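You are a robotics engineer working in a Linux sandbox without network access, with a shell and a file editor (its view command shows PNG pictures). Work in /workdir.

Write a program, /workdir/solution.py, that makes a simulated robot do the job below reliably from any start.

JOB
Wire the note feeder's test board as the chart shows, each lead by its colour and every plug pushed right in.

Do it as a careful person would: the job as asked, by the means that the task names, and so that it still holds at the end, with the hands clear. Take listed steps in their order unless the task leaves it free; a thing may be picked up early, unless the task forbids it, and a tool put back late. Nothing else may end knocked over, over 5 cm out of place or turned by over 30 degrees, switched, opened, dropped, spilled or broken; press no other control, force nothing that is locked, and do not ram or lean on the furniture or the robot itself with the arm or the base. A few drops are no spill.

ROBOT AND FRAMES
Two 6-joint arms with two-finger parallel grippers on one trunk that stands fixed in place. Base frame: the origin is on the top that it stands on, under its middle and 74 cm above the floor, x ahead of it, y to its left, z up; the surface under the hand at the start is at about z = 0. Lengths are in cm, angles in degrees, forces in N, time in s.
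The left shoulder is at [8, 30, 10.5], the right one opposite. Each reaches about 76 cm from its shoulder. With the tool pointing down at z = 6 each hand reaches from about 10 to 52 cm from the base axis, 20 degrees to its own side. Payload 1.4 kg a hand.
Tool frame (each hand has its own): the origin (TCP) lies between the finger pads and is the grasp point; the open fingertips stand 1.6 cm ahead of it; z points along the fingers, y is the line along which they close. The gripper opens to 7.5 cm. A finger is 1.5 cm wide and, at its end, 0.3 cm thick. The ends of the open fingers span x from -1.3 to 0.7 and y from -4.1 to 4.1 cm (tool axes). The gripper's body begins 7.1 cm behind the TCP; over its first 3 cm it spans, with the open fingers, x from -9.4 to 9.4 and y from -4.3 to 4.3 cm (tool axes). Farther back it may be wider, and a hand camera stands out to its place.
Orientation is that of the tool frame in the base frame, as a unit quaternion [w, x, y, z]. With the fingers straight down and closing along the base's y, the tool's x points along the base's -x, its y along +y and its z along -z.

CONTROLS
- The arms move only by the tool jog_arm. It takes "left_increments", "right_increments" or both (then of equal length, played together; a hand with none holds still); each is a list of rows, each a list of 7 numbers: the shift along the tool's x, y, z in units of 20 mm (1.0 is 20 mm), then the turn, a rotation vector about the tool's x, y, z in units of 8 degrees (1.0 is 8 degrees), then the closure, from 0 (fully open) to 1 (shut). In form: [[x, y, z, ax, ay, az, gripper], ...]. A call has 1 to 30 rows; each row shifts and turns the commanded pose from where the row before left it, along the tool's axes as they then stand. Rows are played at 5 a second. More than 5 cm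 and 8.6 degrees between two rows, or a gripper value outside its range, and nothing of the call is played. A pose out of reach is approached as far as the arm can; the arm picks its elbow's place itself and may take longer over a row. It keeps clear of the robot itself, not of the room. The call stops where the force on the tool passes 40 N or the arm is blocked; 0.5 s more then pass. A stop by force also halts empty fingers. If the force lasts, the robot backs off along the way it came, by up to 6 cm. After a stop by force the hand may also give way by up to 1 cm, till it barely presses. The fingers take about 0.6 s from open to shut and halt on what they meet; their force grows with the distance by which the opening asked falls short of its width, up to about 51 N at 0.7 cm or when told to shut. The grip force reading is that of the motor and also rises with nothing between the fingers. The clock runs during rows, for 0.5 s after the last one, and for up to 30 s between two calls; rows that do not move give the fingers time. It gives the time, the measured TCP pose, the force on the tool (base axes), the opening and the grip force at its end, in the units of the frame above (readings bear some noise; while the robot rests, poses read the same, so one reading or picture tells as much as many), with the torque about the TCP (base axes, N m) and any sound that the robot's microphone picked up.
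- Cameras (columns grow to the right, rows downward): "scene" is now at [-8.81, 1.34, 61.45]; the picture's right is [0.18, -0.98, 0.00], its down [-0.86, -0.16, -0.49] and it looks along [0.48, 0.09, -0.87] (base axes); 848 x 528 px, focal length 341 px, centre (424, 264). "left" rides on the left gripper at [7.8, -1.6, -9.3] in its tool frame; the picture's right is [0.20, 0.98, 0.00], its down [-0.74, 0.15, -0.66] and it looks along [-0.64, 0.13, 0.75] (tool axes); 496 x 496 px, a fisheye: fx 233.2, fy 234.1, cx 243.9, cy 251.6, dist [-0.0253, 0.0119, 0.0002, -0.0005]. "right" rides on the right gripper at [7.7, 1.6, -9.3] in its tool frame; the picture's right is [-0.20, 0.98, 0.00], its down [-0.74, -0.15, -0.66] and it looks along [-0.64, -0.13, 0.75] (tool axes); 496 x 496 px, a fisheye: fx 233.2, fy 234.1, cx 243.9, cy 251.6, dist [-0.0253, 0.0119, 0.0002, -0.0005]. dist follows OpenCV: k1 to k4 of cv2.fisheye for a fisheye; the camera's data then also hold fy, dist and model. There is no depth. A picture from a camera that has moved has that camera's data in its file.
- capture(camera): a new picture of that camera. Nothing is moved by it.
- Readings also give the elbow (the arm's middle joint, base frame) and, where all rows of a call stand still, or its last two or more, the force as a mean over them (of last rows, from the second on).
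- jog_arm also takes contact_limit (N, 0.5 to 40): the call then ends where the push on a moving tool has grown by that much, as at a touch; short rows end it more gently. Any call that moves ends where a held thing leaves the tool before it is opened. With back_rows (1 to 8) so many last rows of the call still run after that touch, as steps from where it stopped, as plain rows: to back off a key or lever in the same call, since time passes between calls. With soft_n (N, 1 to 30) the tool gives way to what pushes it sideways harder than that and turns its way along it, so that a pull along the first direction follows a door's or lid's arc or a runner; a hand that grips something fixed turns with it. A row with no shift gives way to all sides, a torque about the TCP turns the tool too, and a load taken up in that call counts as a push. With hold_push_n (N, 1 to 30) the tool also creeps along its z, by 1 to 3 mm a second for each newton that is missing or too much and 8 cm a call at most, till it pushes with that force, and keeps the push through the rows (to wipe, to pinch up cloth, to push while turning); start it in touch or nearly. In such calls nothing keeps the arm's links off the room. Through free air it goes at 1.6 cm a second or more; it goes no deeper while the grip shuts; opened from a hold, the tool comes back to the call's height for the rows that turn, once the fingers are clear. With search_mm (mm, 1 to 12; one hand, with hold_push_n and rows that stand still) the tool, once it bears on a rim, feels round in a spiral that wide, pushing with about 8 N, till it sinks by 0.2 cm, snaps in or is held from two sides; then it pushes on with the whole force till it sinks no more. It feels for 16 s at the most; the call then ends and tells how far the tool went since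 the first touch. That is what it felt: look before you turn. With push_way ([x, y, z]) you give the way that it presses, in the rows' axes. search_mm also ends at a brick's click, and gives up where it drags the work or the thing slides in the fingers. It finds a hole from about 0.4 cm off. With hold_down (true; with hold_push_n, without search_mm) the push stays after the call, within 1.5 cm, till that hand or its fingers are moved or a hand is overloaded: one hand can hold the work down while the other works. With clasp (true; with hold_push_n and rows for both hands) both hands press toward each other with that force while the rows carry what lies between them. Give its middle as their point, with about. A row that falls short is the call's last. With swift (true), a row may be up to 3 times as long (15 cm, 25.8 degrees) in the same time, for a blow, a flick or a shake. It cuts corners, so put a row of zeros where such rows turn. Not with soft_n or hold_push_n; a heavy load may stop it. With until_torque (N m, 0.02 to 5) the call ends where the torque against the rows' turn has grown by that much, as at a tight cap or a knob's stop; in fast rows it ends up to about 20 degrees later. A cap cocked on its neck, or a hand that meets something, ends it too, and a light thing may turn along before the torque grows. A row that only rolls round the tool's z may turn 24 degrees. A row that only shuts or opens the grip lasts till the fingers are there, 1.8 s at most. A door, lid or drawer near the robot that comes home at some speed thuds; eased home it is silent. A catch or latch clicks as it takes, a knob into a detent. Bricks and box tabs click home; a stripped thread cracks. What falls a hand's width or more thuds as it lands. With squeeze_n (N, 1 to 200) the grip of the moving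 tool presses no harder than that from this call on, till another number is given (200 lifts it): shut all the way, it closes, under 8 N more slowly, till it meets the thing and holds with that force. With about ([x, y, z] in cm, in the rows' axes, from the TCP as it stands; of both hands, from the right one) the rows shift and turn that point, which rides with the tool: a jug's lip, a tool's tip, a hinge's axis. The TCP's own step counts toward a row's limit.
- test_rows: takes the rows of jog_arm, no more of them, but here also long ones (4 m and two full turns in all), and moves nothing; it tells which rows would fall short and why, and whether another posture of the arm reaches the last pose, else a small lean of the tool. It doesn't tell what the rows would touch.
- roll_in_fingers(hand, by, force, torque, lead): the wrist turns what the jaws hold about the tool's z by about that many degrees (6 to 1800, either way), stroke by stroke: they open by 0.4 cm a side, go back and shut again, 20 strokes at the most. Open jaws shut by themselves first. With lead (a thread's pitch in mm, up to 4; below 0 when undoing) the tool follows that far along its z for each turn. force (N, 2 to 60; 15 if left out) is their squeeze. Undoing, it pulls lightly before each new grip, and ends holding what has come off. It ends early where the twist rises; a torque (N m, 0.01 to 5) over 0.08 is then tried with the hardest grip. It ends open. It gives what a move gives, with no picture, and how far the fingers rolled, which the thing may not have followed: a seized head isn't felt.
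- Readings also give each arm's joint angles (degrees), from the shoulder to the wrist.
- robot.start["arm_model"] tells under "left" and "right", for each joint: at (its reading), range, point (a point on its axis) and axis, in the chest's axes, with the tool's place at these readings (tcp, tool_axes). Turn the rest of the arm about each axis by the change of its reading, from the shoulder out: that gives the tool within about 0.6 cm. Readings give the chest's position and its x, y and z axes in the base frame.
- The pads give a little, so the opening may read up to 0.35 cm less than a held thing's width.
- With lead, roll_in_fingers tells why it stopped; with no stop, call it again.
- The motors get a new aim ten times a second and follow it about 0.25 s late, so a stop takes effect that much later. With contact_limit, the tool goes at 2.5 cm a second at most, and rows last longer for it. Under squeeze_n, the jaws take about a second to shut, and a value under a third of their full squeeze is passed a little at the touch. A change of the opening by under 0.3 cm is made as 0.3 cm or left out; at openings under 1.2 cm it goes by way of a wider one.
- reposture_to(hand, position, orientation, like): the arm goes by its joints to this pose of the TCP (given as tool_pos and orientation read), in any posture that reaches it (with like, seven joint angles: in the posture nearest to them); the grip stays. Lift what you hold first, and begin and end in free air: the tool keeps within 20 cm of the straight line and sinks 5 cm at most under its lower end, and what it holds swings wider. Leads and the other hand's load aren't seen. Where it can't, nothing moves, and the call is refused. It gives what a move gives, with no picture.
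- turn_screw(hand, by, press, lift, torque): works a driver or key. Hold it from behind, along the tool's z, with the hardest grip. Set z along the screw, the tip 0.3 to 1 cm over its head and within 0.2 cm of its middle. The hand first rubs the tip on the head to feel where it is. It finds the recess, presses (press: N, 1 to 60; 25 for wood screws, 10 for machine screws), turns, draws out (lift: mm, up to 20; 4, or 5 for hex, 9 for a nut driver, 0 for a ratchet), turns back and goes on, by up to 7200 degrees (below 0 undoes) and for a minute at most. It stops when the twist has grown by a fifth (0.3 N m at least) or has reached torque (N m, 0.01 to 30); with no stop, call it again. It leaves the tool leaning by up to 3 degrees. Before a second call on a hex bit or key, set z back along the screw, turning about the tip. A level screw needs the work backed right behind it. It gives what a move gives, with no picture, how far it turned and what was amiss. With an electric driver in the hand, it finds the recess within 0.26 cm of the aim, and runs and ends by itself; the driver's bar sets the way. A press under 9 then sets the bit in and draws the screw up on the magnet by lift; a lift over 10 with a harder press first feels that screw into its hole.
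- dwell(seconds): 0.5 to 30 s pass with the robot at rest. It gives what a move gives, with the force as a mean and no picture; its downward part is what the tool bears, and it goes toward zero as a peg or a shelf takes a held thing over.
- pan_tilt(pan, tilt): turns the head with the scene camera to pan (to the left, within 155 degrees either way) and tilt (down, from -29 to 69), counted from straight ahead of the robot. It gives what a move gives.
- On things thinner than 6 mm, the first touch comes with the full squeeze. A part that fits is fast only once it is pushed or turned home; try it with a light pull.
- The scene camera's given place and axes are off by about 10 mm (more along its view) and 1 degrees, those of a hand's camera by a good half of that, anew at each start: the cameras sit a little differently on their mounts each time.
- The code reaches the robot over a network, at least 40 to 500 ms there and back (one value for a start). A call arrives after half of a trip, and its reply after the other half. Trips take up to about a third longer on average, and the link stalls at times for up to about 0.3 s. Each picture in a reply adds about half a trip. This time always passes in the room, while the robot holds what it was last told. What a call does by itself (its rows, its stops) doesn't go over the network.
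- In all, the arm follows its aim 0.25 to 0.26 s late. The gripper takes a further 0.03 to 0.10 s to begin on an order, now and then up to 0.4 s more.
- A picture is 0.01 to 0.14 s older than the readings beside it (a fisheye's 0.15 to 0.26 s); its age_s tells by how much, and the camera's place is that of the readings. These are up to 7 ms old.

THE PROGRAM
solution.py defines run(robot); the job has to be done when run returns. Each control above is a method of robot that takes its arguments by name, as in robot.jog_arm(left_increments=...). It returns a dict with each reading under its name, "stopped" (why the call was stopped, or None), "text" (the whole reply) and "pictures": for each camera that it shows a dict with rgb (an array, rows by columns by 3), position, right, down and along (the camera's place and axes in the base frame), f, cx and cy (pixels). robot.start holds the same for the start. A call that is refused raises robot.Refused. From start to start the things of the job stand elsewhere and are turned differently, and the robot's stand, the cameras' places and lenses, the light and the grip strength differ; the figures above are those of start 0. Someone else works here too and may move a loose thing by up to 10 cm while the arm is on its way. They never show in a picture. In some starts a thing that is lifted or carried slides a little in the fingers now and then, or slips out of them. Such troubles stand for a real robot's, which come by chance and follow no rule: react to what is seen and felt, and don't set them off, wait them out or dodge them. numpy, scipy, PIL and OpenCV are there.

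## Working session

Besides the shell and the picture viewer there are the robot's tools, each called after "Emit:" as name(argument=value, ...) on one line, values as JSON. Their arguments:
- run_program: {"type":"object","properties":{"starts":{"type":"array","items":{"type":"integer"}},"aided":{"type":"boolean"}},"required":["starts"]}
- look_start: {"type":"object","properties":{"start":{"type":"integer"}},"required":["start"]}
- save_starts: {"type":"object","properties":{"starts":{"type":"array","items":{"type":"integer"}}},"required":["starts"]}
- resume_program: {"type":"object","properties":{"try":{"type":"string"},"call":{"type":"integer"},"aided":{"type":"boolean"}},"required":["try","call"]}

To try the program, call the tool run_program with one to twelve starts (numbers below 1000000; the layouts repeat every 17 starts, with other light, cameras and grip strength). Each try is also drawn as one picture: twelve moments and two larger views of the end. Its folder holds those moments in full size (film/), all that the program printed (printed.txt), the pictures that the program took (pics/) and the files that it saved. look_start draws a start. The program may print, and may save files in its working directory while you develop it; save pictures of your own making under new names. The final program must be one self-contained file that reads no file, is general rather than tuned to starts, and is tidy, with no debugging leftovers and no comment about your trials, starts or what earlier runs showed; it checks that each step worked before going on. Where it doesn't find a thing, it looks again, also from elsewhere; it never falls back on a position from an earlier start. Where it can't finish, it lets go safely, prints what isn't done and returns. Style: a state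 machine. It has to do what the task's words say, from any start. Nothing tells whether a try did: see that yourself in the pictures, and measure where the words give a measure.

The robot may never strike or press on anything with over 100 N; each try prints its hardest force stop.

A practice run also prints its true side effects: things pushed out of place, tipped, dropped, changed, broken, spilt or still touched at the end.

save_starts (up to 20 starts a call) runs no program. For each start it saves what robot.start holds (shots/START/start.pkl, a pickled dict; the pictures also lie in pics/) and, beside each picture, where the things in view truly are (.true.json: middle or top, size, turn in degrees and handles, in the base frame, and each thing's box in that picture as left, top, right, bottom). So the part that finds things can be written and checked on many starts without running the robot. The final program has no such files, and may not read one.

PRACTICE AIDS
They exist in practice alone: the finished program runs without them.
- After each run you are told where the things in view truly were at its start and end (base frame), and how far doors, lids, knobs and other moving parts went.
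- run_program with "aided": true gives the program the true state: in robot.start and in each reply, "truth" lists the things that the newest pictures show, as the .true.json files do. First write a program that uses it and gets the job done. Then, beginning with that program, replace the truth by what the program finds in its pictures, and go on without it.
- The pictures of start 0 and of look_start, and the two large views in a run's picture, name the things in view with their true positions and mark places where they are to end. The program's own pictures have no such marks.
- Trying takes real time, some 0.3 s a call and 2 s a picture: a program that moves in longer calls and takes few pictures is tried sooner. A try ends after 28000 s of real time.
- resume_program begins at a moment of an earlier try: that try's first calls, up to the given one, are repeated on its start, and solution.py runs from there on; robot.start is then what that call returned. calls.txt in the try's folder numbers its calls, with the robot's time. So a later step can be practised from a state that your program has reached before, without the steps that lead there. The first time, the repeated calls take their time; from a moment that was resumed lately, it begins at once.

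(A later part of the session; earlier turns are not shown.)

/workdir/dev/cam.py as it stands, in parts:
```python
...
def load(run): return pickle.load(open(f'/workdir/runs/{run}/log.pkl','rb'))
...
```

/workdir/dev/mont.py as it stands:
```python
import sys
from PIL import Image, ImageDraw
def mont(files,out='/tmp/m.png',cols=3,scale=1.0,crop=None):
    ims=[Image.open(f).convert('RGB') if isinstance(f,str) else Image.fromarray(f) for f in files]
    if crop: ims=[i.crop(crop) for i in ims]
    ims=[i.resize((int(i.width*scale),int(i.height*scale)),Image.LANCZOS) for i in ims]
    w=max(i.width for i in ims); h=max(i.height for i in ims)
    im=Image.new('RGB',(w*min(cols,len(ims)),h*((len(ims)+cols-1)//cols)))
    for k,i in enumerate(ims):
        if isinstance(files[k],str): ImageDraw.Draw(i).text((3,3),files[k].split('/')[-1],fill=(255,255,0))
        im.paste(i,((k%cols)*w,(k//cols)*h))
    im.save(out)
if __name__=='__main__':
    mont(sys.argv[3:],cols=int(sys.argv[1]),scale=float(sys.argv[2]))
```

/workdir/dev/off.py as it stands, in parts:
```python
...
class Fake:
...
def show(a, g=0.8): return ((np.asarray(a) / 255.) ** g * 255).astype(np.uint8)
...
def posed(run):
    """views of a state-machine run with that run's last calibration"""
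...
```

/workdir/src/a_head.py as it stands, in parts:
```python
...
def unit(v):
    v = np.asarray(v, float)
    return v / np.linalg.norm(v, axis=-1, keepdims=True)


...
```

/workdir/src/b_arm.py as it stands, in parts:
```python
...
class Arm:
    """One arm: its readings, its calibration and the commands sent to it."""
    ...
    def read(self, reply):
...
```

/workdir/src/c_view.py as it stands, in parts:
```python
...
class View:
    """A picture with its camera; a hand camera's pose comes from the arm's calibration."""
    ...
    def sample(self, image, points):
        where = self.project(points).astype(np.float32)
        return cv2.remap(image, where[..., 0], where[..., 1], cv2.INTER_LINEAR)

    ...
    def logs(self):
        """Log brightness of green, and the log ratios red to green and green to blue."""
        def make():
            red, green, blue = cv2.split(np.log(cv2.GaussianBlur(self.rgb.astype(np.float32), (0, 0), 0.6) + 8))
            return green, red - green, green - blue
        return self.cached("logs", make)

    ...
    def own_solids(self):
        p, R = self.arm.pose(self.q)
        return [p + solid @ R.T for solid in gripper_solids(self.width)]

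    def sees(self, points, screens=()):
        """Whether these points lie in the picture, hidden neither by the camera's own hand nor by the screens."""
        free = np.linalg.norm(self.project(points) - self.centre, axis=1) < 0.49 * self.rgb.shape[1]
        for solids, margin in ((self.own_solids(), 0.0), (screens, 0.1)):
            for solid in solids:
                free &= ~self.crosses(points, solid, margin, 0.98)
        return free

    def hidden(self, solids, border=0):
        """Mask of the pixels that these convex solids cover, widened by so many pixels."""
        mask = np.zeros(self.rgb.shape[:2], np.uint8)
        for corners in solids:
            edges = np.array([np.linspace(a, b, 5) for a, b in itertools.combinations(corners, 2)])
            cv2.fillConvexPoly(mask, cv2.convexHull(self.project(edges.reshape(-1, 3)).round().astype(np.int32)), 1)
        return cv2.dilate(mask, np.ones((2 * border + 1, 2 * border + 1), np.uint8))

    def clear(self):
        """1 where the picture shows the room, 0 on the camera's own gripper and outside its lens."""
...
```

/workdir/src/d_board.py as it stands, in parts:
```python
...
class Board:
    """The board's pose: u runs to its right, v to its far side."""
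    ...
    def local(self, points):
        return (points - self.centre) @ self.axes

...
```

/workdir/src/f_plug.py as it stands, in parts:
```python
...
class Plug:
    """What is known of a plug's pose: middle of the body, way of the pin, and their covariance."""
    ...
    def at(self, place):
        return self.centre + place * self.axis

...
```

View /tmp/m.png

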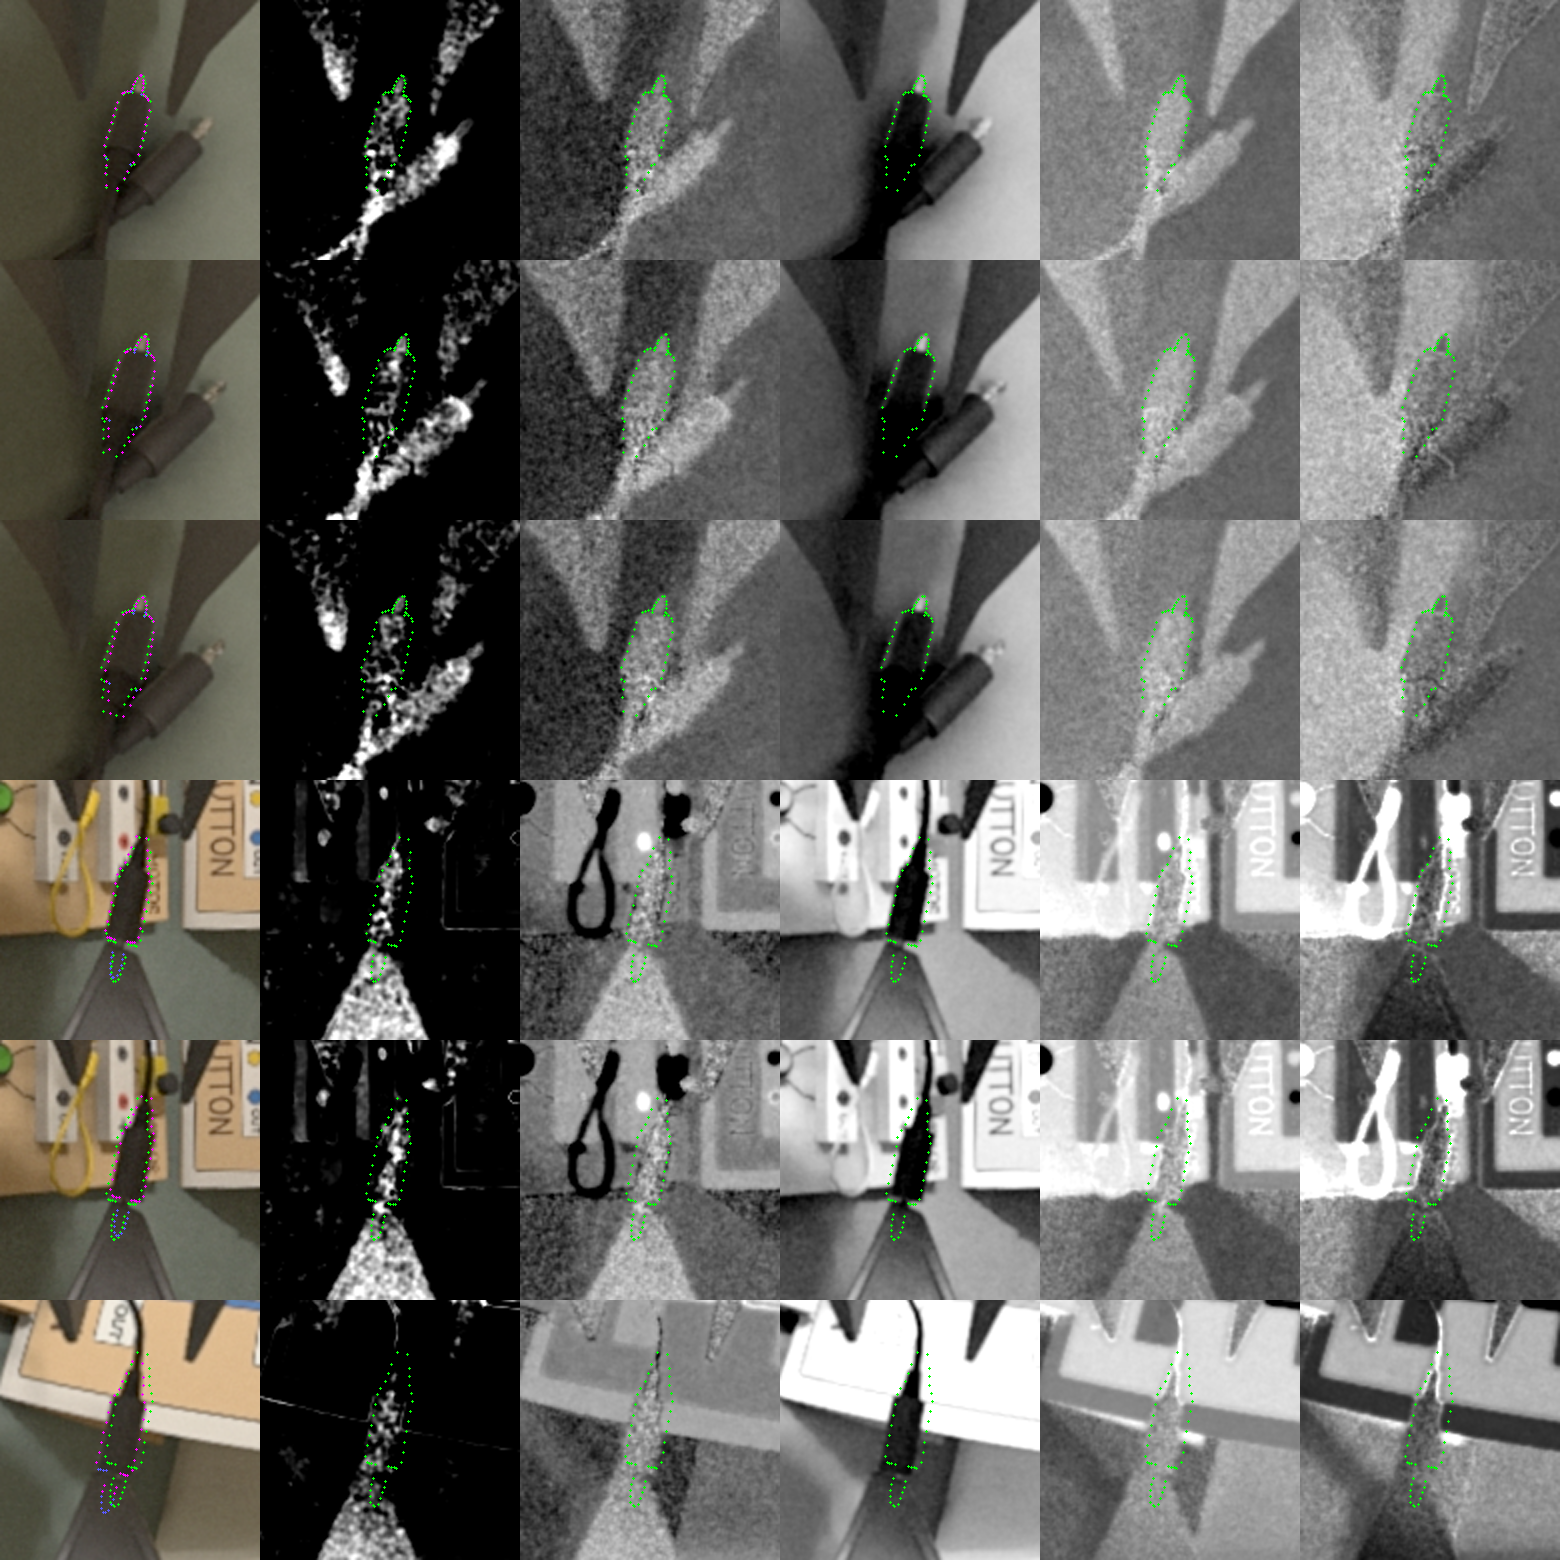

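```bash
cd /workdir && ls runs | tr '\n' ' '; du -sh runs; df -h /workdir | tail -1; ls dev; for r in runs/*; do [ -f $r/states.pkl ] && echo -n "$(basename $r):$(ls $r/pics | grep -c png) "; done
```

```text
002_start2 003_start2 004_start2 005_start2 006_start2 007_start2 008_start2 009_start2 010_start2 011_start2 012_start2 013_start2 014_start2 015_start2 016_start2 017_start2 018_start12 018_start2 018_start5 018_start8 019_start0 019_start12 019_start2 019_start5 019_start7 019_start8 020_start0 020_start2 020_start5 020_start8 021_start0 022_start8 023_start0 024_start8 025_start2 026_start0 026_start2 026_start5 026_start8 1015M	runs
/dev/vda        252G  2.5G   79G   4% /
b1.py
b2.py
b3.py
build.sh
cal.py
cal2.py
cal_s2.pkl
cam.py
chk.py
e1.py
e10.py
e11.py
e12.py
e13.py
e14.py
e2.py
e3.py
e4.py
e5.py
e6.py
e7.py
e8.py
e9.py
ev.py
f1.py
f2.py
f3.py
fits.py
g1.py
g2.py
g_job_old.txt
harness.py
kin1.py
kin2.py
lib0.py
lint.py
model2.py
mont.py
off.py
pv.py
res.py
seats.py
show.py
t0.py
t1.py
t10.py
t11.py
t12.py
t13.py
t14.py
t15.py
t16.py
t17.py
t18.py
t19.py
t2.py
t20.py
t21.py
t22.py
t23.py
t24.py
t25.py
t26.py
t27.py
t28.py
t3.py
t30.py
t31.py
t4.py
t5.py
t6.py
t7.py
t8.py
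t9.py
x1.py
020_start0:56 020_start2:54 020_start5:53 020_start8:60 021_start0:0 022_start8:0 023_start0:21 024_start8:24 025_start2:20 026_start0:303 026_start2:240 026_start5:105 026_start8:231 ls: cannot access 'runs/021_start0/pics': No such file or directory
ls: cannot access 'runs/022_start8/pics': No such file or directory
```

Emit:
save_starts(starts=[100,101,102,103,104,105,106,107,108,109,110,111,112,113,114,115,116,117,118,119])

```text
shots/100: start.pkl, pics/000_scene.true.json, pics/000_right.true.json, pics/000_left.true.json
shots/101: start.pkl, pics/000_scene.true.json, pics/000_right.true.json, pics/000_left.true.json
shots/102: start.pkl, pics/000_scene.true.json, pics/000_right.true.json, pics/000_left.true.json
shots/103: start.pkl, pics/000_scene.true.json, pics/000_right.true.json, pics/000_left.true.json
shots/104: start.pkl, pics/000_scene.true.json, pics/000_right.true.json, pics/000_left.true.json
shots/105: start.pkl, pics/000_scene.true.json, pics/000_right.true.json, pics/000_left.true.json
shots/106: start.pkl, pics/000_scene.true.json, pics/000_right.true.json, pics/000_left.true.json
shots/107: start.pkl, pics/000_scene.true.json, pics/000_right.true.json, pics/000_left.true.json
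shots/108: start.pkl, pics/000_scene.true.json, pics/000_right.true.json, pics/000_left.true.json
shots/109: start.pkl, pics/000_scene.true.json, pics/000_right.true.json, pics/000_left.true.json
shots/110: start.pkl, pics/000_scene.true.json, pics/000_right.true.json, pics/000_left.true.json
shots/111: start.pkl, pics/000_scene.true.json, pics/000_right.true.json, pics/000_left.true.json
shots/112: start.pkl, pics/000_scene.true.json, pics/000_right.true.json, pics/000_left.true.json
shots/113: start.pkl, pics/000_scene.true.json, pics/000_right.true.json, pics/000_left.true.json
shots/114: start.pkl, pics/000_scene.true.json, pics/000_right.true.json, pics/000_left.true.json
shots/115: start.pkl, pics/000_scene.true.json, pics/000_right.true.json, pics/000_left.true.json
shots/116: start.pkl, pics/000_scene.true.json, pics/000_right.true.json, pics/000_left.true.json
shots/117: start.pkl, pics/000_scene.true.json, pics/000_right.true.json, pics/000_left.true.json
shots/118: start.pkl, pics/000_scene.true.json, pics/000_right.true.json, pics/000_left.true.json
shots/119: start.pkl, pics/000_scene.true.json, pics/000_right.true.json, pics/000_left.true.json
```

```bash
cd /workdir/dev && cat > t32.py <<'E'
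exec(open('/workdir/dev/off.py').read())
ims=[]
for s in list(range(17))+list(range(100,120)):
    st=pickle.load(open(f'/workdir/shots/{s}/start.pkl','rb')); out=f'{s:4d}'
    for h in('left','right'):
        a=Arm(Fake(st),h); v=View(st['pictures'][h],a); L=np.dstack(v.logs())
        own=cv2.erode(v.hidden(v.own_solids()[:4]),np.ones((9,9)))>0
        rows,cols=np.indices(own.shape); lens=np.hypot(cols-v.centre[0],rows-v.centre[1])<220
        f=np.median(L[own&lens],0); m=(v.clear()>0)&lens&(L[...,1]<f[1]-0.05)&(L[...,2]>0)
        t=np.median(L[m],0); out+=f'  {h} f {f} t-f {t-f} {m.mean():.2f} n {L[...,1][own&lens].std():.3f}'
        if h=='right' and s>=100: ims.append(np.ascontiguousarray(np.rot90(show(v.rgb),2)))
    print(out)
mont(ims,cols=5,scale=0.6,out='/tmp/m.png')
E
python3 t32.py
```

```text
   0  left f [3.96 0.19 0.25] t-f [ 0.65 -0.18 -0.07] 0.22 n 0.073  right f [4.08 0.11 0.15] t-f [ 0.58 -0.11  0.03] 0.31 n 0.031
   1  left f [3.89 0.12 0.21] t-f [ 0.49 -0.14 -0.01] 0.15 n 0.094  right f [3.96 0.12 0.17] t-f [ 0.64 -0.11  0.03] 0.28 n 0.022
   2  left f [3.98 0.13 0.19] t-f [ 0.6  -0.15 -0.05] 0.16 n 0.063  right f [4.07 0.1  0.23] t-f [ 0.66 -0.11 -0.02] 0.28 n 0.039
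   3  left f [3.88 0.14 0.18] t-f [ 0.57 -0.14 -0.  ] 0.13 n 0.061  right f [4.09 0.13 0.16] t-f [ 0.64 -0.11  0.02] 0.28 n 0.033
   4  left f [4.14 0.13 0.15] t-f [ 0.56 -0.12  0.01] 0.15 n 0.065  right f [4.16 0.11 0.17] t-f [ 0.76 -0.11  0.01] 0.28 n 0.018
   5  left f [3.89 0.18 0.26] t-f [ 0.82 -0.18 -0.07] 0.20 n 0.058  right f [4.02 0.11 0.17] t-f [ 0.59 -0.11  0.02] 0.28 n 0.034
   6  left f [3.95 0.24 0.31] t-f [ 0.69 -0.17 -0.08] 0.20 n 0.066  right f [4.17 0.08 0.19] t-f [ 0.64 -0.1   0.01] 0.28 n 0.027
   7  left f [3.98 0.24 0.33] t-f [ 0.67 -0.17 -0.12] 0.21 n 0.069  right f [4.25 0.16 0.15] t-f [ 0.57 -0.1   0.03] 0.28 n 0.045
   8  left f [4.14 0.12 0.16] t-f [ 0.72 -0.15 -0.05] 0.16 n 0.059  right f [4.12 0.09 0.14] t-f [ 0.65 -0.11  0.02] 0.29 n 0.023
   9  left f [4.03 0.21 0.26] t-f [ 0.59 -0.16 -0.06] 0.17 n 0.090  right f [4.09 0.13 0.16] t-f [ 0.61 -0.1   0.03] 0.28 n 0.035
  10  left f [4.17 0.22 0.26] t-f [ 0.76 -0.18 -0.07] 0.19 n 0.066  right f [4.18 0.12 0.16] t-f [ 0.64 -0.11  0.01] 0.29 n 0.026
  11  left f [3.99 0.2  0.21] t-f [ 0.64 -0.14 -0.  ] 0.11 n 0.076  right f [4.22 0.13 0.18] t-f [ 0.59 -0.11  0.03] 0.30 n 0.023
  12  left f [3.99 0.13 0.24] t-f [ 0.72 -0.16 -0.07] 0.17 n 0.070  right f [4.07 0.14 0.21] t-f [ 0.59 -0.11  0.03] 0.30 n 0.024
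  13  left f [4.08 0.14 0.23] t-f [ 0.76 -0.14 -0.05] 0.17 n 0.060  right f [4.19 0.1  0.18] t-f [ 0.72 -0.11 -0.  ] 0.28 n 0.028
  14  left f [3.92 0.2  0.21] t-f [ 0.71 -0.16 -0.03] 0.15 n 0.058  right f [3.99 0.17 0.19] t-f [ 0.71 -0.11  0.01] 0.31 n 0.024
  15  left f [4.02 0.14 0.15] t-f [ 0.74 -0.14 -0.04] 0.14 n 0.060  right f [4.21 0.08 0.11] t-f [ 0.56 -0.1   0.04] 0.29 n 0.035
  16  left f [3.82 0.21 0.26] t-f [ 0.63 -0.16 -0.05] 0.19 n 0.066  right f [4.11 0.08 0.16] t-f [ 0.64 -0.1   0.03] 0.28 n 0.041
 100  left f [3.97 0.15 0.28] t-f [ 0.82 -0.13 -0.07] 0.17 n 0.065  right f [3.9  0.09 0.17] t-f [ 0.6  -0.11  0.03] 0.28 n 0.032
 101  left f [4.23 0.16 0.18] t-f [ 0.56 -0.14 -0.02] 0.16 n 0.062  right f [4.28 0.11 0.12] t-f [ 0.67 -0.11  0.03] 0.28 n 0.027
 102  left f [3.98 0.22 0.22] t-f [ 0.63 -0.15 -0.01] 0.17 n 0.065  right f [4.23 0.08 0.12] t-f [ 0.56 -0.1   0.04] 0.31 n 0.023
 103  left f [4.2  0.17 0.22] t-f [ 0.6  -0.15 -0.04] 0.18 n 0.077  right f [4.27 0.06 0.15] t-f [ 0.7  -0.1   0.01] 0.28 n 0.025
 104  left f [4.24 0.16 0.26] t-f [ 0.59 -0.13 -0.02] 0.17 n 0.059  right f [4.3  0.08 0.17] t-f [ 0.64 -0.1   0.03] 0.28 n 0.019
 105  left f [4.16 0.16 0.23] t-f [ 0.71 -0.16 -0.04] 0.17 n 0.048  right f [4.33 0.09 0.2 ] t-f [ 0.59 -0.11  0.01] 0.28 n 0.044
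 106  left f [3.96 0.18 0.22] t-f [ 0.61 -0.14 -0.04] 0.15 n 0.072  right f [4.11 0.09 0.14] t-f [ 0.66 -0.1   0.03] 0.27 n 0.033
 107  left f [4.24 0.1  0.16] t-f [ 0.72 -0.14 -0.02] 0.17 n 0.067  right f [4.34 0.14 0.23] t-f [ 0.66 -0.11 -0.04] 0.29 n 0.028
 108  left f [4.1  0.18 0.22] t-f [ 0.62 -0.15 -0.02] 0.16 n 0.065  right f [4.1  0.1  0.17] t-f [ 0.64 -0.1   0.01] 0.28 n 0.044
 109  left f [3.84 0.16 0.21] t-f [ 0.47 -0.14  0.  ] 0.12 n 0.063  right f [3.97 0.16 0.22] t-f [ 0.73 -0.11  0.  ] 0.27 n 0.029
 110  left f [4.18 0.2  0.24] t-f [ 0.78 -0.18 -0.07] 0.18 n 0.057  right f [4.09 0.11 0.17] t-f [ 0.68 -0.11  0.03] 0.28 n 0.023
 111  left f [3.81 0.2  0.29] t-f [ 0.75 -0.17 -0.05] 0.19 n 0.058  right f [4.2  0.08 0.18] t-f [ 0.6  -0.11  0.02] 0.28 n 0.022
 112  left f [3.88 0.17 0.22] t-f [ 0.71 -0.15 -0.03] 0.15 n 0.059  right f [4.11 0.12 0.16] t-f [ 0.64 -0.11  0.02] 0.28 n 0.039
 113  left f [4.12 0.17 0.26] t-f [ 0.78 -0.17 -0.07] 0.16 n 0.059  right f [4.27 0.09 0.13] t-f [ 0.59 -0.11  0.03] 0.30 n 0.032
 114  left f [4.42 0.13 0.17] t-f [ 0.56 -0.13 -0.01] 0.16 n 0.080  right f [4.23 0.17 0.21] t-f [ 0.59 -0.12 -0.01] 0.29 n 0.035
 115  left f [4.11 0.19 0.28] t-f [ 0.71 -0.14 -0.06] 0.19 n 0.068  right f [3.9  0.1  0.19] t-f [ 0.7  -0.11  0.01] 0.28 n 0.023
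 116  left f [4.03 0.16 0.19] t-f [ 0.71 -0.16 -0.03] 0.14 n 0.071  right f [4.19 0.11 0.17] t-f [ 0.61 -0.11  0.03] 0.30 n 0.022
 117  left f [4.21 0.2  0.22] t-f [ 0.56 -0.12 -0.01] 0.13 n 0.070  right f [4.26 0.12 0.18] t-f [ 0.58 -0.1   0.04] 0.29 n 0.023
 118  left f [3.86 0.22 0.31] t-f [ 0.72 -0.16 -0.09] 0.19 n 0.063  right f [4.2  0.01 0.15] t-f [ 0.7 -0.1  0. ] 0.28 n 0.025
 119  left f [4.11 0.19 0.19] t-f [ 0.63 -0.15 -0.02] 0.18 n 0.075  right f [4.39 0.16 0.14] t-f [ 0.57 -0.1   0.04] 0.31 n 0.019
```

View /tmp/m.png

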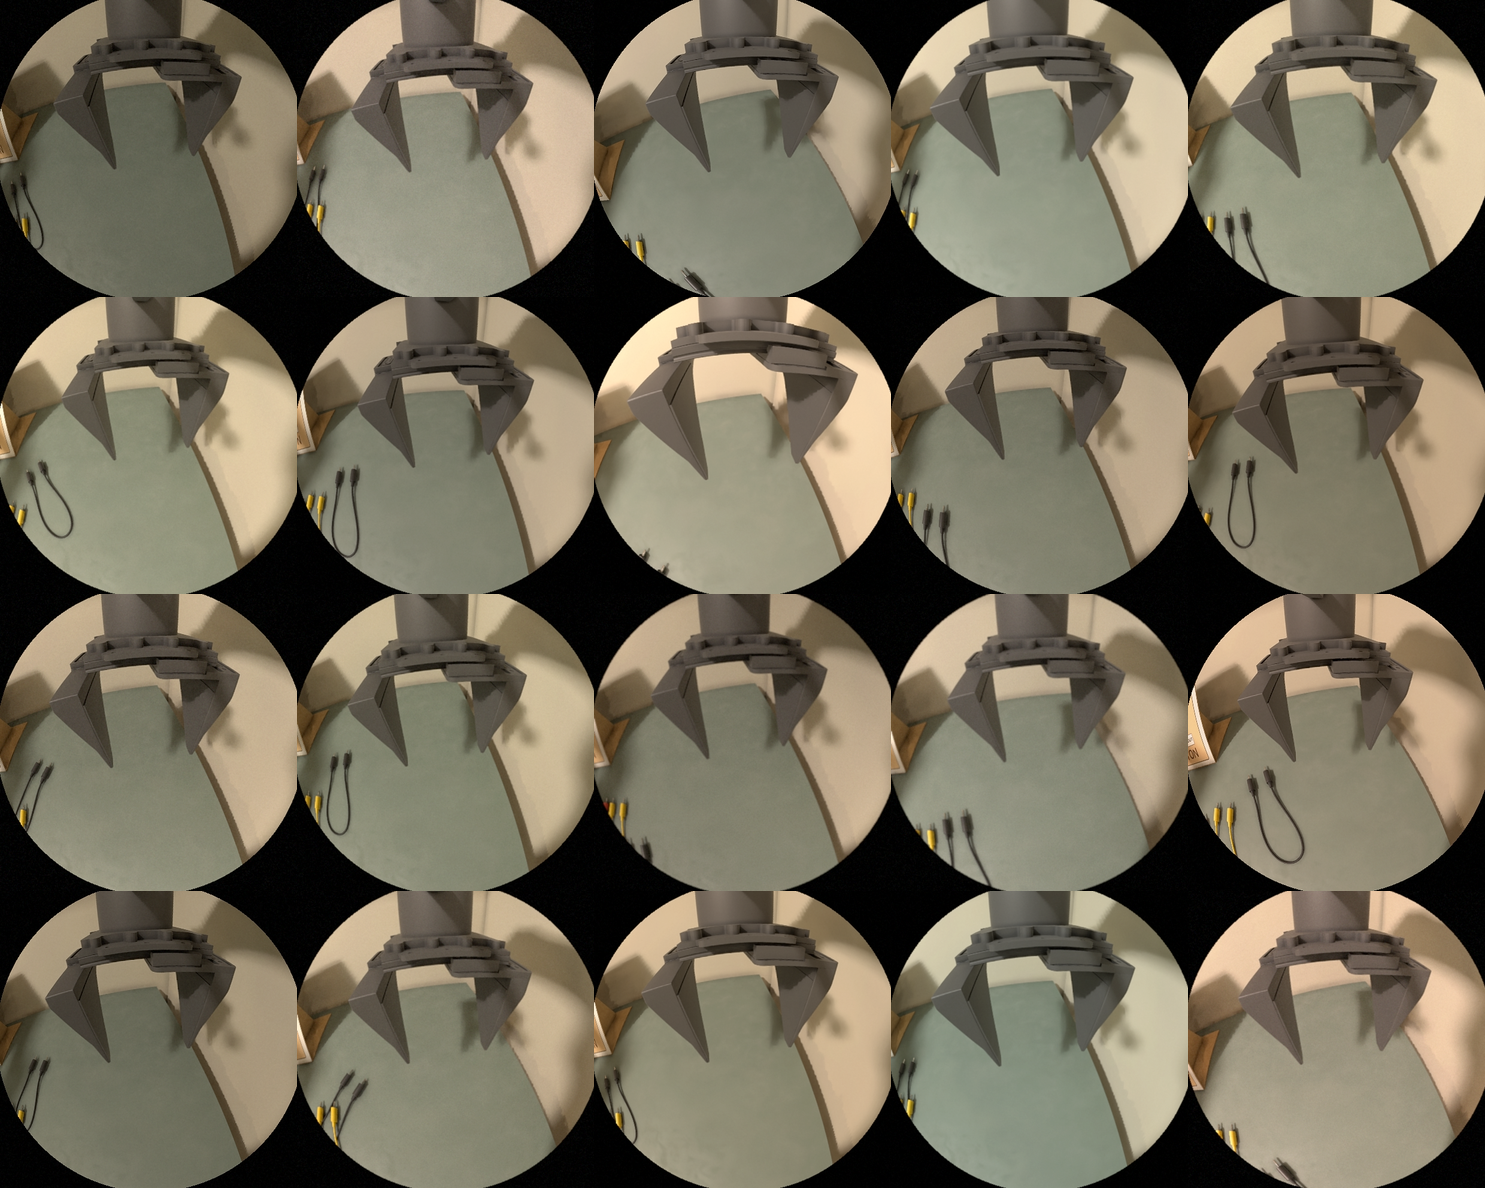

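```bash
cd /workdir/dev && cat > t33.py <<'E'
exec(open('/workdir/dev/off.py').read())
def table(v):
    L=np.dstack(v.logs())[v.clear()>0]; L=L[(L[:,2]>-0.05)&(L[:,0]>4)]; m=L[:,1]<np.percentile(L[:,1],3)+0.07
    return np.median(L[m],0),m.mean()
D=[]
for run in ('026_start0','026_start2','026_start5','026_start8'):
    A,V,log,B,TB=posed(run); F=pickle.load(open(f'/workdir/runs/{run}/fits.pkl','rb'))
    ref={}
    for h in A:
        T=np.array([np.r_[table(v)[0],table(v)[1]] for v in V if v.cam==h and v.call%3==0]); ref[h]=np.median(T,0)[:3]
        v0=View(log[0][2]['pictures'][h],Arm(Fake(log[0][2]),h))
        print(run,h,'start',table(v0)[0],'median',np.median(T,0),'10/90',np.percentile(T,10,axis=0),np.percentile(T,90,axis=0))
    for f in F:
        if f[1]!='black': continue
        v=next(v for v in V if v.call==f[0]); v.p,v.R=f[2],f[3]; fit=Plug(f[7],f[8])
        T=[np.array(t['centre']) for t in v.truth if t['name']=='black plug']; tb=[Board(*t['centre'][:2],t['yaw']) for t in v.truth if 'board' in t['name']]
        if not T: continue
        e=min(np.linalg.norm(B.local(fit.at(0.15))-TB.local(t)) for t in T)
        if e>0.9: continue
        L=np.dstack(v.logs()); a=unit(np.cross(fit.axis,fit.centre-v.p))
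        P=np.array([[fit.at(s)+o*a for s in np.linspace(-0.9,0.9,10)] for o in (-1.0,-0.3,0,0.3,1.0)]); ok=v.sees(P.reshape(-1,3),f[9]).reshape(5,10)
        if ok[1:4].mean()<0.5: continue
        S=v.sample(L,P)-ref[v.cam]; D.append((run,f[0],v.cam,fit.centre[2],np.median(S[1:4][ok[1:4]],0),np.median(S[0],0),np.median(S[4],0)))
    for v in V: v.cache.clear()
    del A,V,log
for d in D: print(d[0][-6:],d[1],d[2][0],round(d[3],1),*d[4:])
E
python3 t33.py > /tmp/o.txt; head -8 /tmp/o.txt; tail -n +9 /tmp/o.txt | awk 'NR%2==0' | head -70; wc -l /tmp/o.txt
```

```text
026_start0 left start [ 4.61 -0.    0.18] median [ 4.63 -0.    0.18  0.4 ] 10/90 [ 4.54 -0.01  0.16  0.19] [4.83 0.   0.19 0.67]
026_start0 right start [ 4.67 -0.    0.19] median [4.63 0.01 0.19 0.13] 10/90 [4.56 0.   0.17 0.09] [4.79 0.01 0.2  0.41]
026_start2 left start [ 4.56 -0.03  0.15] median [ 4.53 -0.03  0.15  0.38] 10/90 [ 4.43 -0.04  0.13  0.19] [ 4.78 -0.03  0.15  0.71]
026_start2 right start [ 4.73 -0.01  0.21] median [ 4.68 -0.01  0.22  0.13] 10/90 [ 4.63 -0.01  0.2   0.08] [ 4.88 -0.01  0.22  0.32]
026_start5 left start [ 4.71 -0.    0.19] median [ 4.56 -0.    0.19  0.46] 10/90 [ 4.47 -0.01  0.17  0.23] [4.81 0.   0.2  0.76]
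026_start5 right start [4.62 0.   0.19] median [4.87 0.01 0.17 0.2 ] 10/90 [4.74 0.01 0.16 0.14] [5.06 0.02 0.18 0.44]
026_start8 left start [ 4.79 -0.06  0.12] median [ 4.65 -0.06  0.12  0.29] 10/90 [ 4.56 -0.06  0.11  0.13] [ 4.93 -0.05  0.13  0.64]
026_start8 right start [ 4.77 -0.02  0.16] median [5.24 0.04 0.16 0.24] 10/90 [ 4.82 -0.01  0.13  0.12] [5.4  0.08 0.17 0.34]
start0 60 l 0.4 [-0.51  0.1  -0.07] [-0.21  0.01 -0.01] [-0.16 -0.01 -0.02]
start0 137 l 0.2 [-0.48  0.11 -0.08] [-0.86  0.05  0.07] [-0.18 -0.   -0.02]
start0 295 l 0.3 [-0.34  0.1  -0.09] [-0.58  0.02  0.06] [-0.12 -0.   -0.02]
start0 297 l 0.1 [-0.75  0.12 -0.07] [-1.02  0.06  0.1 ] [-0.17  0.   -0.01]
start0 307 l 4.2 [-2.25  0.12 -0.07] [-1.15  0.1   0.04] [-1.37  0.1   0.06]
start0 310 l 19.4 [-1.26  0.11 -0.08] [-0.83  0.18  0.07] [-0.98  0.16  0.05]
start0 313 r 19.5 [-1.39  0.19  0.11] [ 0.54  0.1  -0.03] [-1.5   0.16  0.06]
start0 326 l 19.2 [-0.89  0.12 -0.06] [-0.68  0.07  0.15] [-0.52  0.02  0.08]
start0 331 l 19.4 [-0.72  0.1  -0.08] [-0.13 -0.01  0.01] [-0.62  0.04  0.11]
start0 339 l 19.2 [-0.77  0.1  -0.09] [-0.4   0.09 -0.04] [-0.26  0.03 -0.01]
start0 342 l 10.8 [-1.04  0.17  0.01] [-0.69  0.19  0.07] [-0.52  0.1   0.07]
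start0 346 l 7.2 [-1.07  0.17  0.01] [-0.67  0.26  0.16] [-0.34  0.19  0.01]
start0 387 l 1.4 [-0.85  0.15  0.  ] [-1.48  0.1   0.15] [-0.68  0.02  0.05]
start0 401 l 1.0 [-0.97  0.15 -0.02] [-1.41  0.1   0.17] [-0.44  0.02  0.01]
start0 630 l 0.5 [-1.32  0.15  0.05] [-2.06  0.05  0.03] [-0.98  0.08  0.14]
start0 643 l 0.4 [-1.35  0.16  0.08] [-1.78  0.09  0.12] [-1.57  0.11  0.19]
start0 672 l 1.3 [-0.84  0.12 -0.06] [-0.83  0.07  0.11] [-1.99  0.07  0.03]
start0 678 l 0.4 [-0.81  0.11 -0.06] [-1.7   0.05  0.02] [-0.74  0.07  0.09]
start0 689 l 0.5 [-1.39  0.17  0.09] [-1.9   0.09  0.12] [-1.5   0.11  0.19]
start0 704 l 1.1 [-1.28  0.16  0.05] [-2.05  0.08  0.06] [-1.05  0.06  0.15]
start0 728 l 0.6 [-0.79  0.11 -0.07] [-1.93  0.08  0.04] [-0.86  0.07  0.11]
start0 765 l 0.4 [-1.24  0.17  0.05] [-0.91  0.08  0.17] [-1.17  0.04  0.02]
start0 789 l 0.4 [-0.95  0.14 -0.02] [-0.47  0.03 -0.02] [-1.2   0.08  0.14]
start0 802 l 0.5 [-1.06  0.31  0.29] [-0.25  0.36  0.41] [-0.47  0.02  0.07]
start0 819 l 0.2 [-1.49  0.19  0.09] [-0.87  0.07  0.13] [-1.93  0.07  0.09]
start0 825 l 0.8 [-1.37  0.18  0.06] [-0.79  0.06  0.07] [-1.83  0.1   0.05]
start0 832 l 0.7 [-1.05  0.12 -0.05] [-0.44  0.01  0.02] [-1.17  0.02  0.01]
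start0 849 l 0.1 [-1.23  0.18  0.06] [-1.17  0.02  0.04] [-0.84  0.08  0.17]
start0 864 l 0.4 [-1.32  0.15  0.01] [-0.73  0.06  0.14] [-0.26  0.18  0.17]
start0 878 l 0.3 [-0.85  0.12 -0.05] [-0.98  0.03 -0.02] [-0.63  0.04  0.06]
start0 882 l 0.6 [-0.99  0.14 -0.04] [-1.14  0.08  0.1 ] [-2.02  0.13  0.04]
start0 905 l 0.3 [-1.05  0.12 -0.05] [-0.85 -0.   -0.02] [-0.36  0.01 -0.  ]
start0 911 l 0.8 [-1.13  0.16  0.01] [-1.1   0.09  0.1 ] [-1.8   0.07  0.07]
start0 926 l 0.9 [-1.18  0.11 -0.  ] [-0.77  0.05  0.11] [-1.06  0.02  0.01]
start0 939 l 0.8 [-0.94  0.14 -0.02] [-1.07  0.1   0.08] [-1.87  0.09  0.05]
start0 968 l 0.2 [-1.28  0.17  0.03] [-1.74  0.08  0.09] [-1.05  0.07  0.1 ]
start0 979 l 0.5 [-1.24  0.16 -0.01] [-1.03  0.07  0.06] [-1.88  0.06  0.04]
start0 989 l 0.5 [-1.29  0.16  0.04] [-1.67  0.08  0.04] [-1.16  0.07  0.12]
start5 60 l 0.6 [-0.86  0.11 -0.05] [-0.07 -0.02 -0.01] [-0.33 -0.02 -0.02]
start5 64 l 0.7 [-0.88  0.11 -0.04] [-0.15 -0.02 -0.01] [-0.33 -0.01 -0.02]
start5 174 l 0.8 [-0.83  0.11 -0.05] [-0.97  0.01  0.01] [-0.23 -0.   -0.03]
start5 176 l 0.6 [-1.2   0.14  0.06] [-0.81  0.02  0.03] [-0.98  0.06  0.15]
start5 185 l 0.3 [-0.74  0.12 -0.06] [-0.8   0.04 -0.02] [-0.24 -0.   -0.01]
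start5 187 l 0.6 [-1.14  0.14  0.03] [-0.61 -0.01  0.01] [-0.8   0.04  0.1 ]
start5 197 l 0.8 [-0.73  0.11 -0.05] [-0.61  0.02 -0.01] [-0.17 -0.   -0.01]
start5 199 l 0.6 [-1.13  0.15  0.05] [-0.75  0.    0.02] [-0.92  0.05  0.16]
start5 209 l 0.9 [-0.71  0.11 -0.05] [-0.78  0.01  0.01] [-0.09 -0.01 -0.02]
start5 211 l 0.4 [-1.12  0.15  0.06] [-1.05  0.02  0.08] [-0.87  0.03  0.13]
start5 219 l 0.5 [-0.54  0.11 -0.08] [-0.16  0.01 -0.03] [-1.21  0.1  -0.03]
start5 223 l 0.4 [-1.24  0.15  0.05] [-1.09  0.1   0.02] [-1.2   0.06  0.18]
start5 231 l 0.2 [-0.7   0.11 -0.05] [-0.64  0.03 -0.01] [-0.17 -0.01 -0.01]
start5 235 l 0.7 [-1.19  0.14  0.06] [-1.03  0.1   0.03] [-1.    0.06  0.17]
start5 369 l 0.6 [-0.71  0.11 -0.08] [-0.26 -0.   -0.02] [-0.47 -0.01 -0.02]
114 /tmp/o.txt
```

```bash
cd /workdir && python3 dev/pv.py 026_start0 295,307,339,341,358,360,362,364,387,401,630,672 -m left,right -c 4 -s 0.8; grep "look_over" runs/026_start0/notes.txt | sed -n 5,22p | cut -c1-200
```

```text
[295, 307, 339, 360, 362, 364, 387, 401, 630, 672]
  look_over left [30.54  3.5   0.  ] 200 {'yellow': [([33.9, 1.3, 0.7], 0.67)]}
  look_over left [ 26.74 -14.86   0.  ] 295 {'black': [([27.9, -16.5, 0.6], 0.34), ([25.8, -13.0, 0.7], 0.28)]}
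  look_over left [27.69  1.2   0.  ] 362 {}
  look_over left [26.9  -0.93  0.  ] 364 {}
  look_over left [40.94  0.73  0.  ] 366 {}
  look_over left [13.95  1.39  0.  ] 368 {}
  look_over left [ 31.6  -13.04   0.  ] 370 {}
  look_over left [24.31 16.14  0.  ] 372 {'black': [([34.1, 9.2, 0.5], 0.39)]}
  look_over left [34.13  9.17  0.  ] 379 {}
  look_over left [40.94  0.73  0.  ] 381 {}
  look_over left [24.31 16.14  0.  ] 383 {}
  look_over left [26.9  -0.93  0.  ] 385 {}
  look_over left [38.62 28.8   0.  ] 387 {'blue': [([38.7, 60.1, 0.9], 0.53), ([42.6, 59.3, 0.6], 0.5)], 'black': [([36.4, 21.7, 1.3], 0.3)]}
  look_over left [36.35 21.7   0.  ] 394 {'black': [([36.4, 21.5, 1.3], 0.28)]}
  look_over left [36.39 21.55  0.  ] 401 {'black': [([36.5, 21.7, 0.6], 0.31)]}
  look_over left [36.54 21.66  0.  ] 408 {'black': [([36.6, 21.7, 0.6], 0.3)], 'red': [([30.2, 40.7, 3.2], 0.21)]}
  look_over left [36.62 21.67  0.  ] 415 {'black': [([36.8, 21.7, 0.5], 0.38)], 'red': [([30.7, 40.3, 3.6], 0.31)]}
  look_over left [40.62 59.67  0.  ] 422 {'blue': [([38.5, 60.0, 0.5], 0.6), ([42.4, 59.2, 0.6], 0.53)], 'red': [([28.0, 53.1, 0.7], 0.43)]}
```

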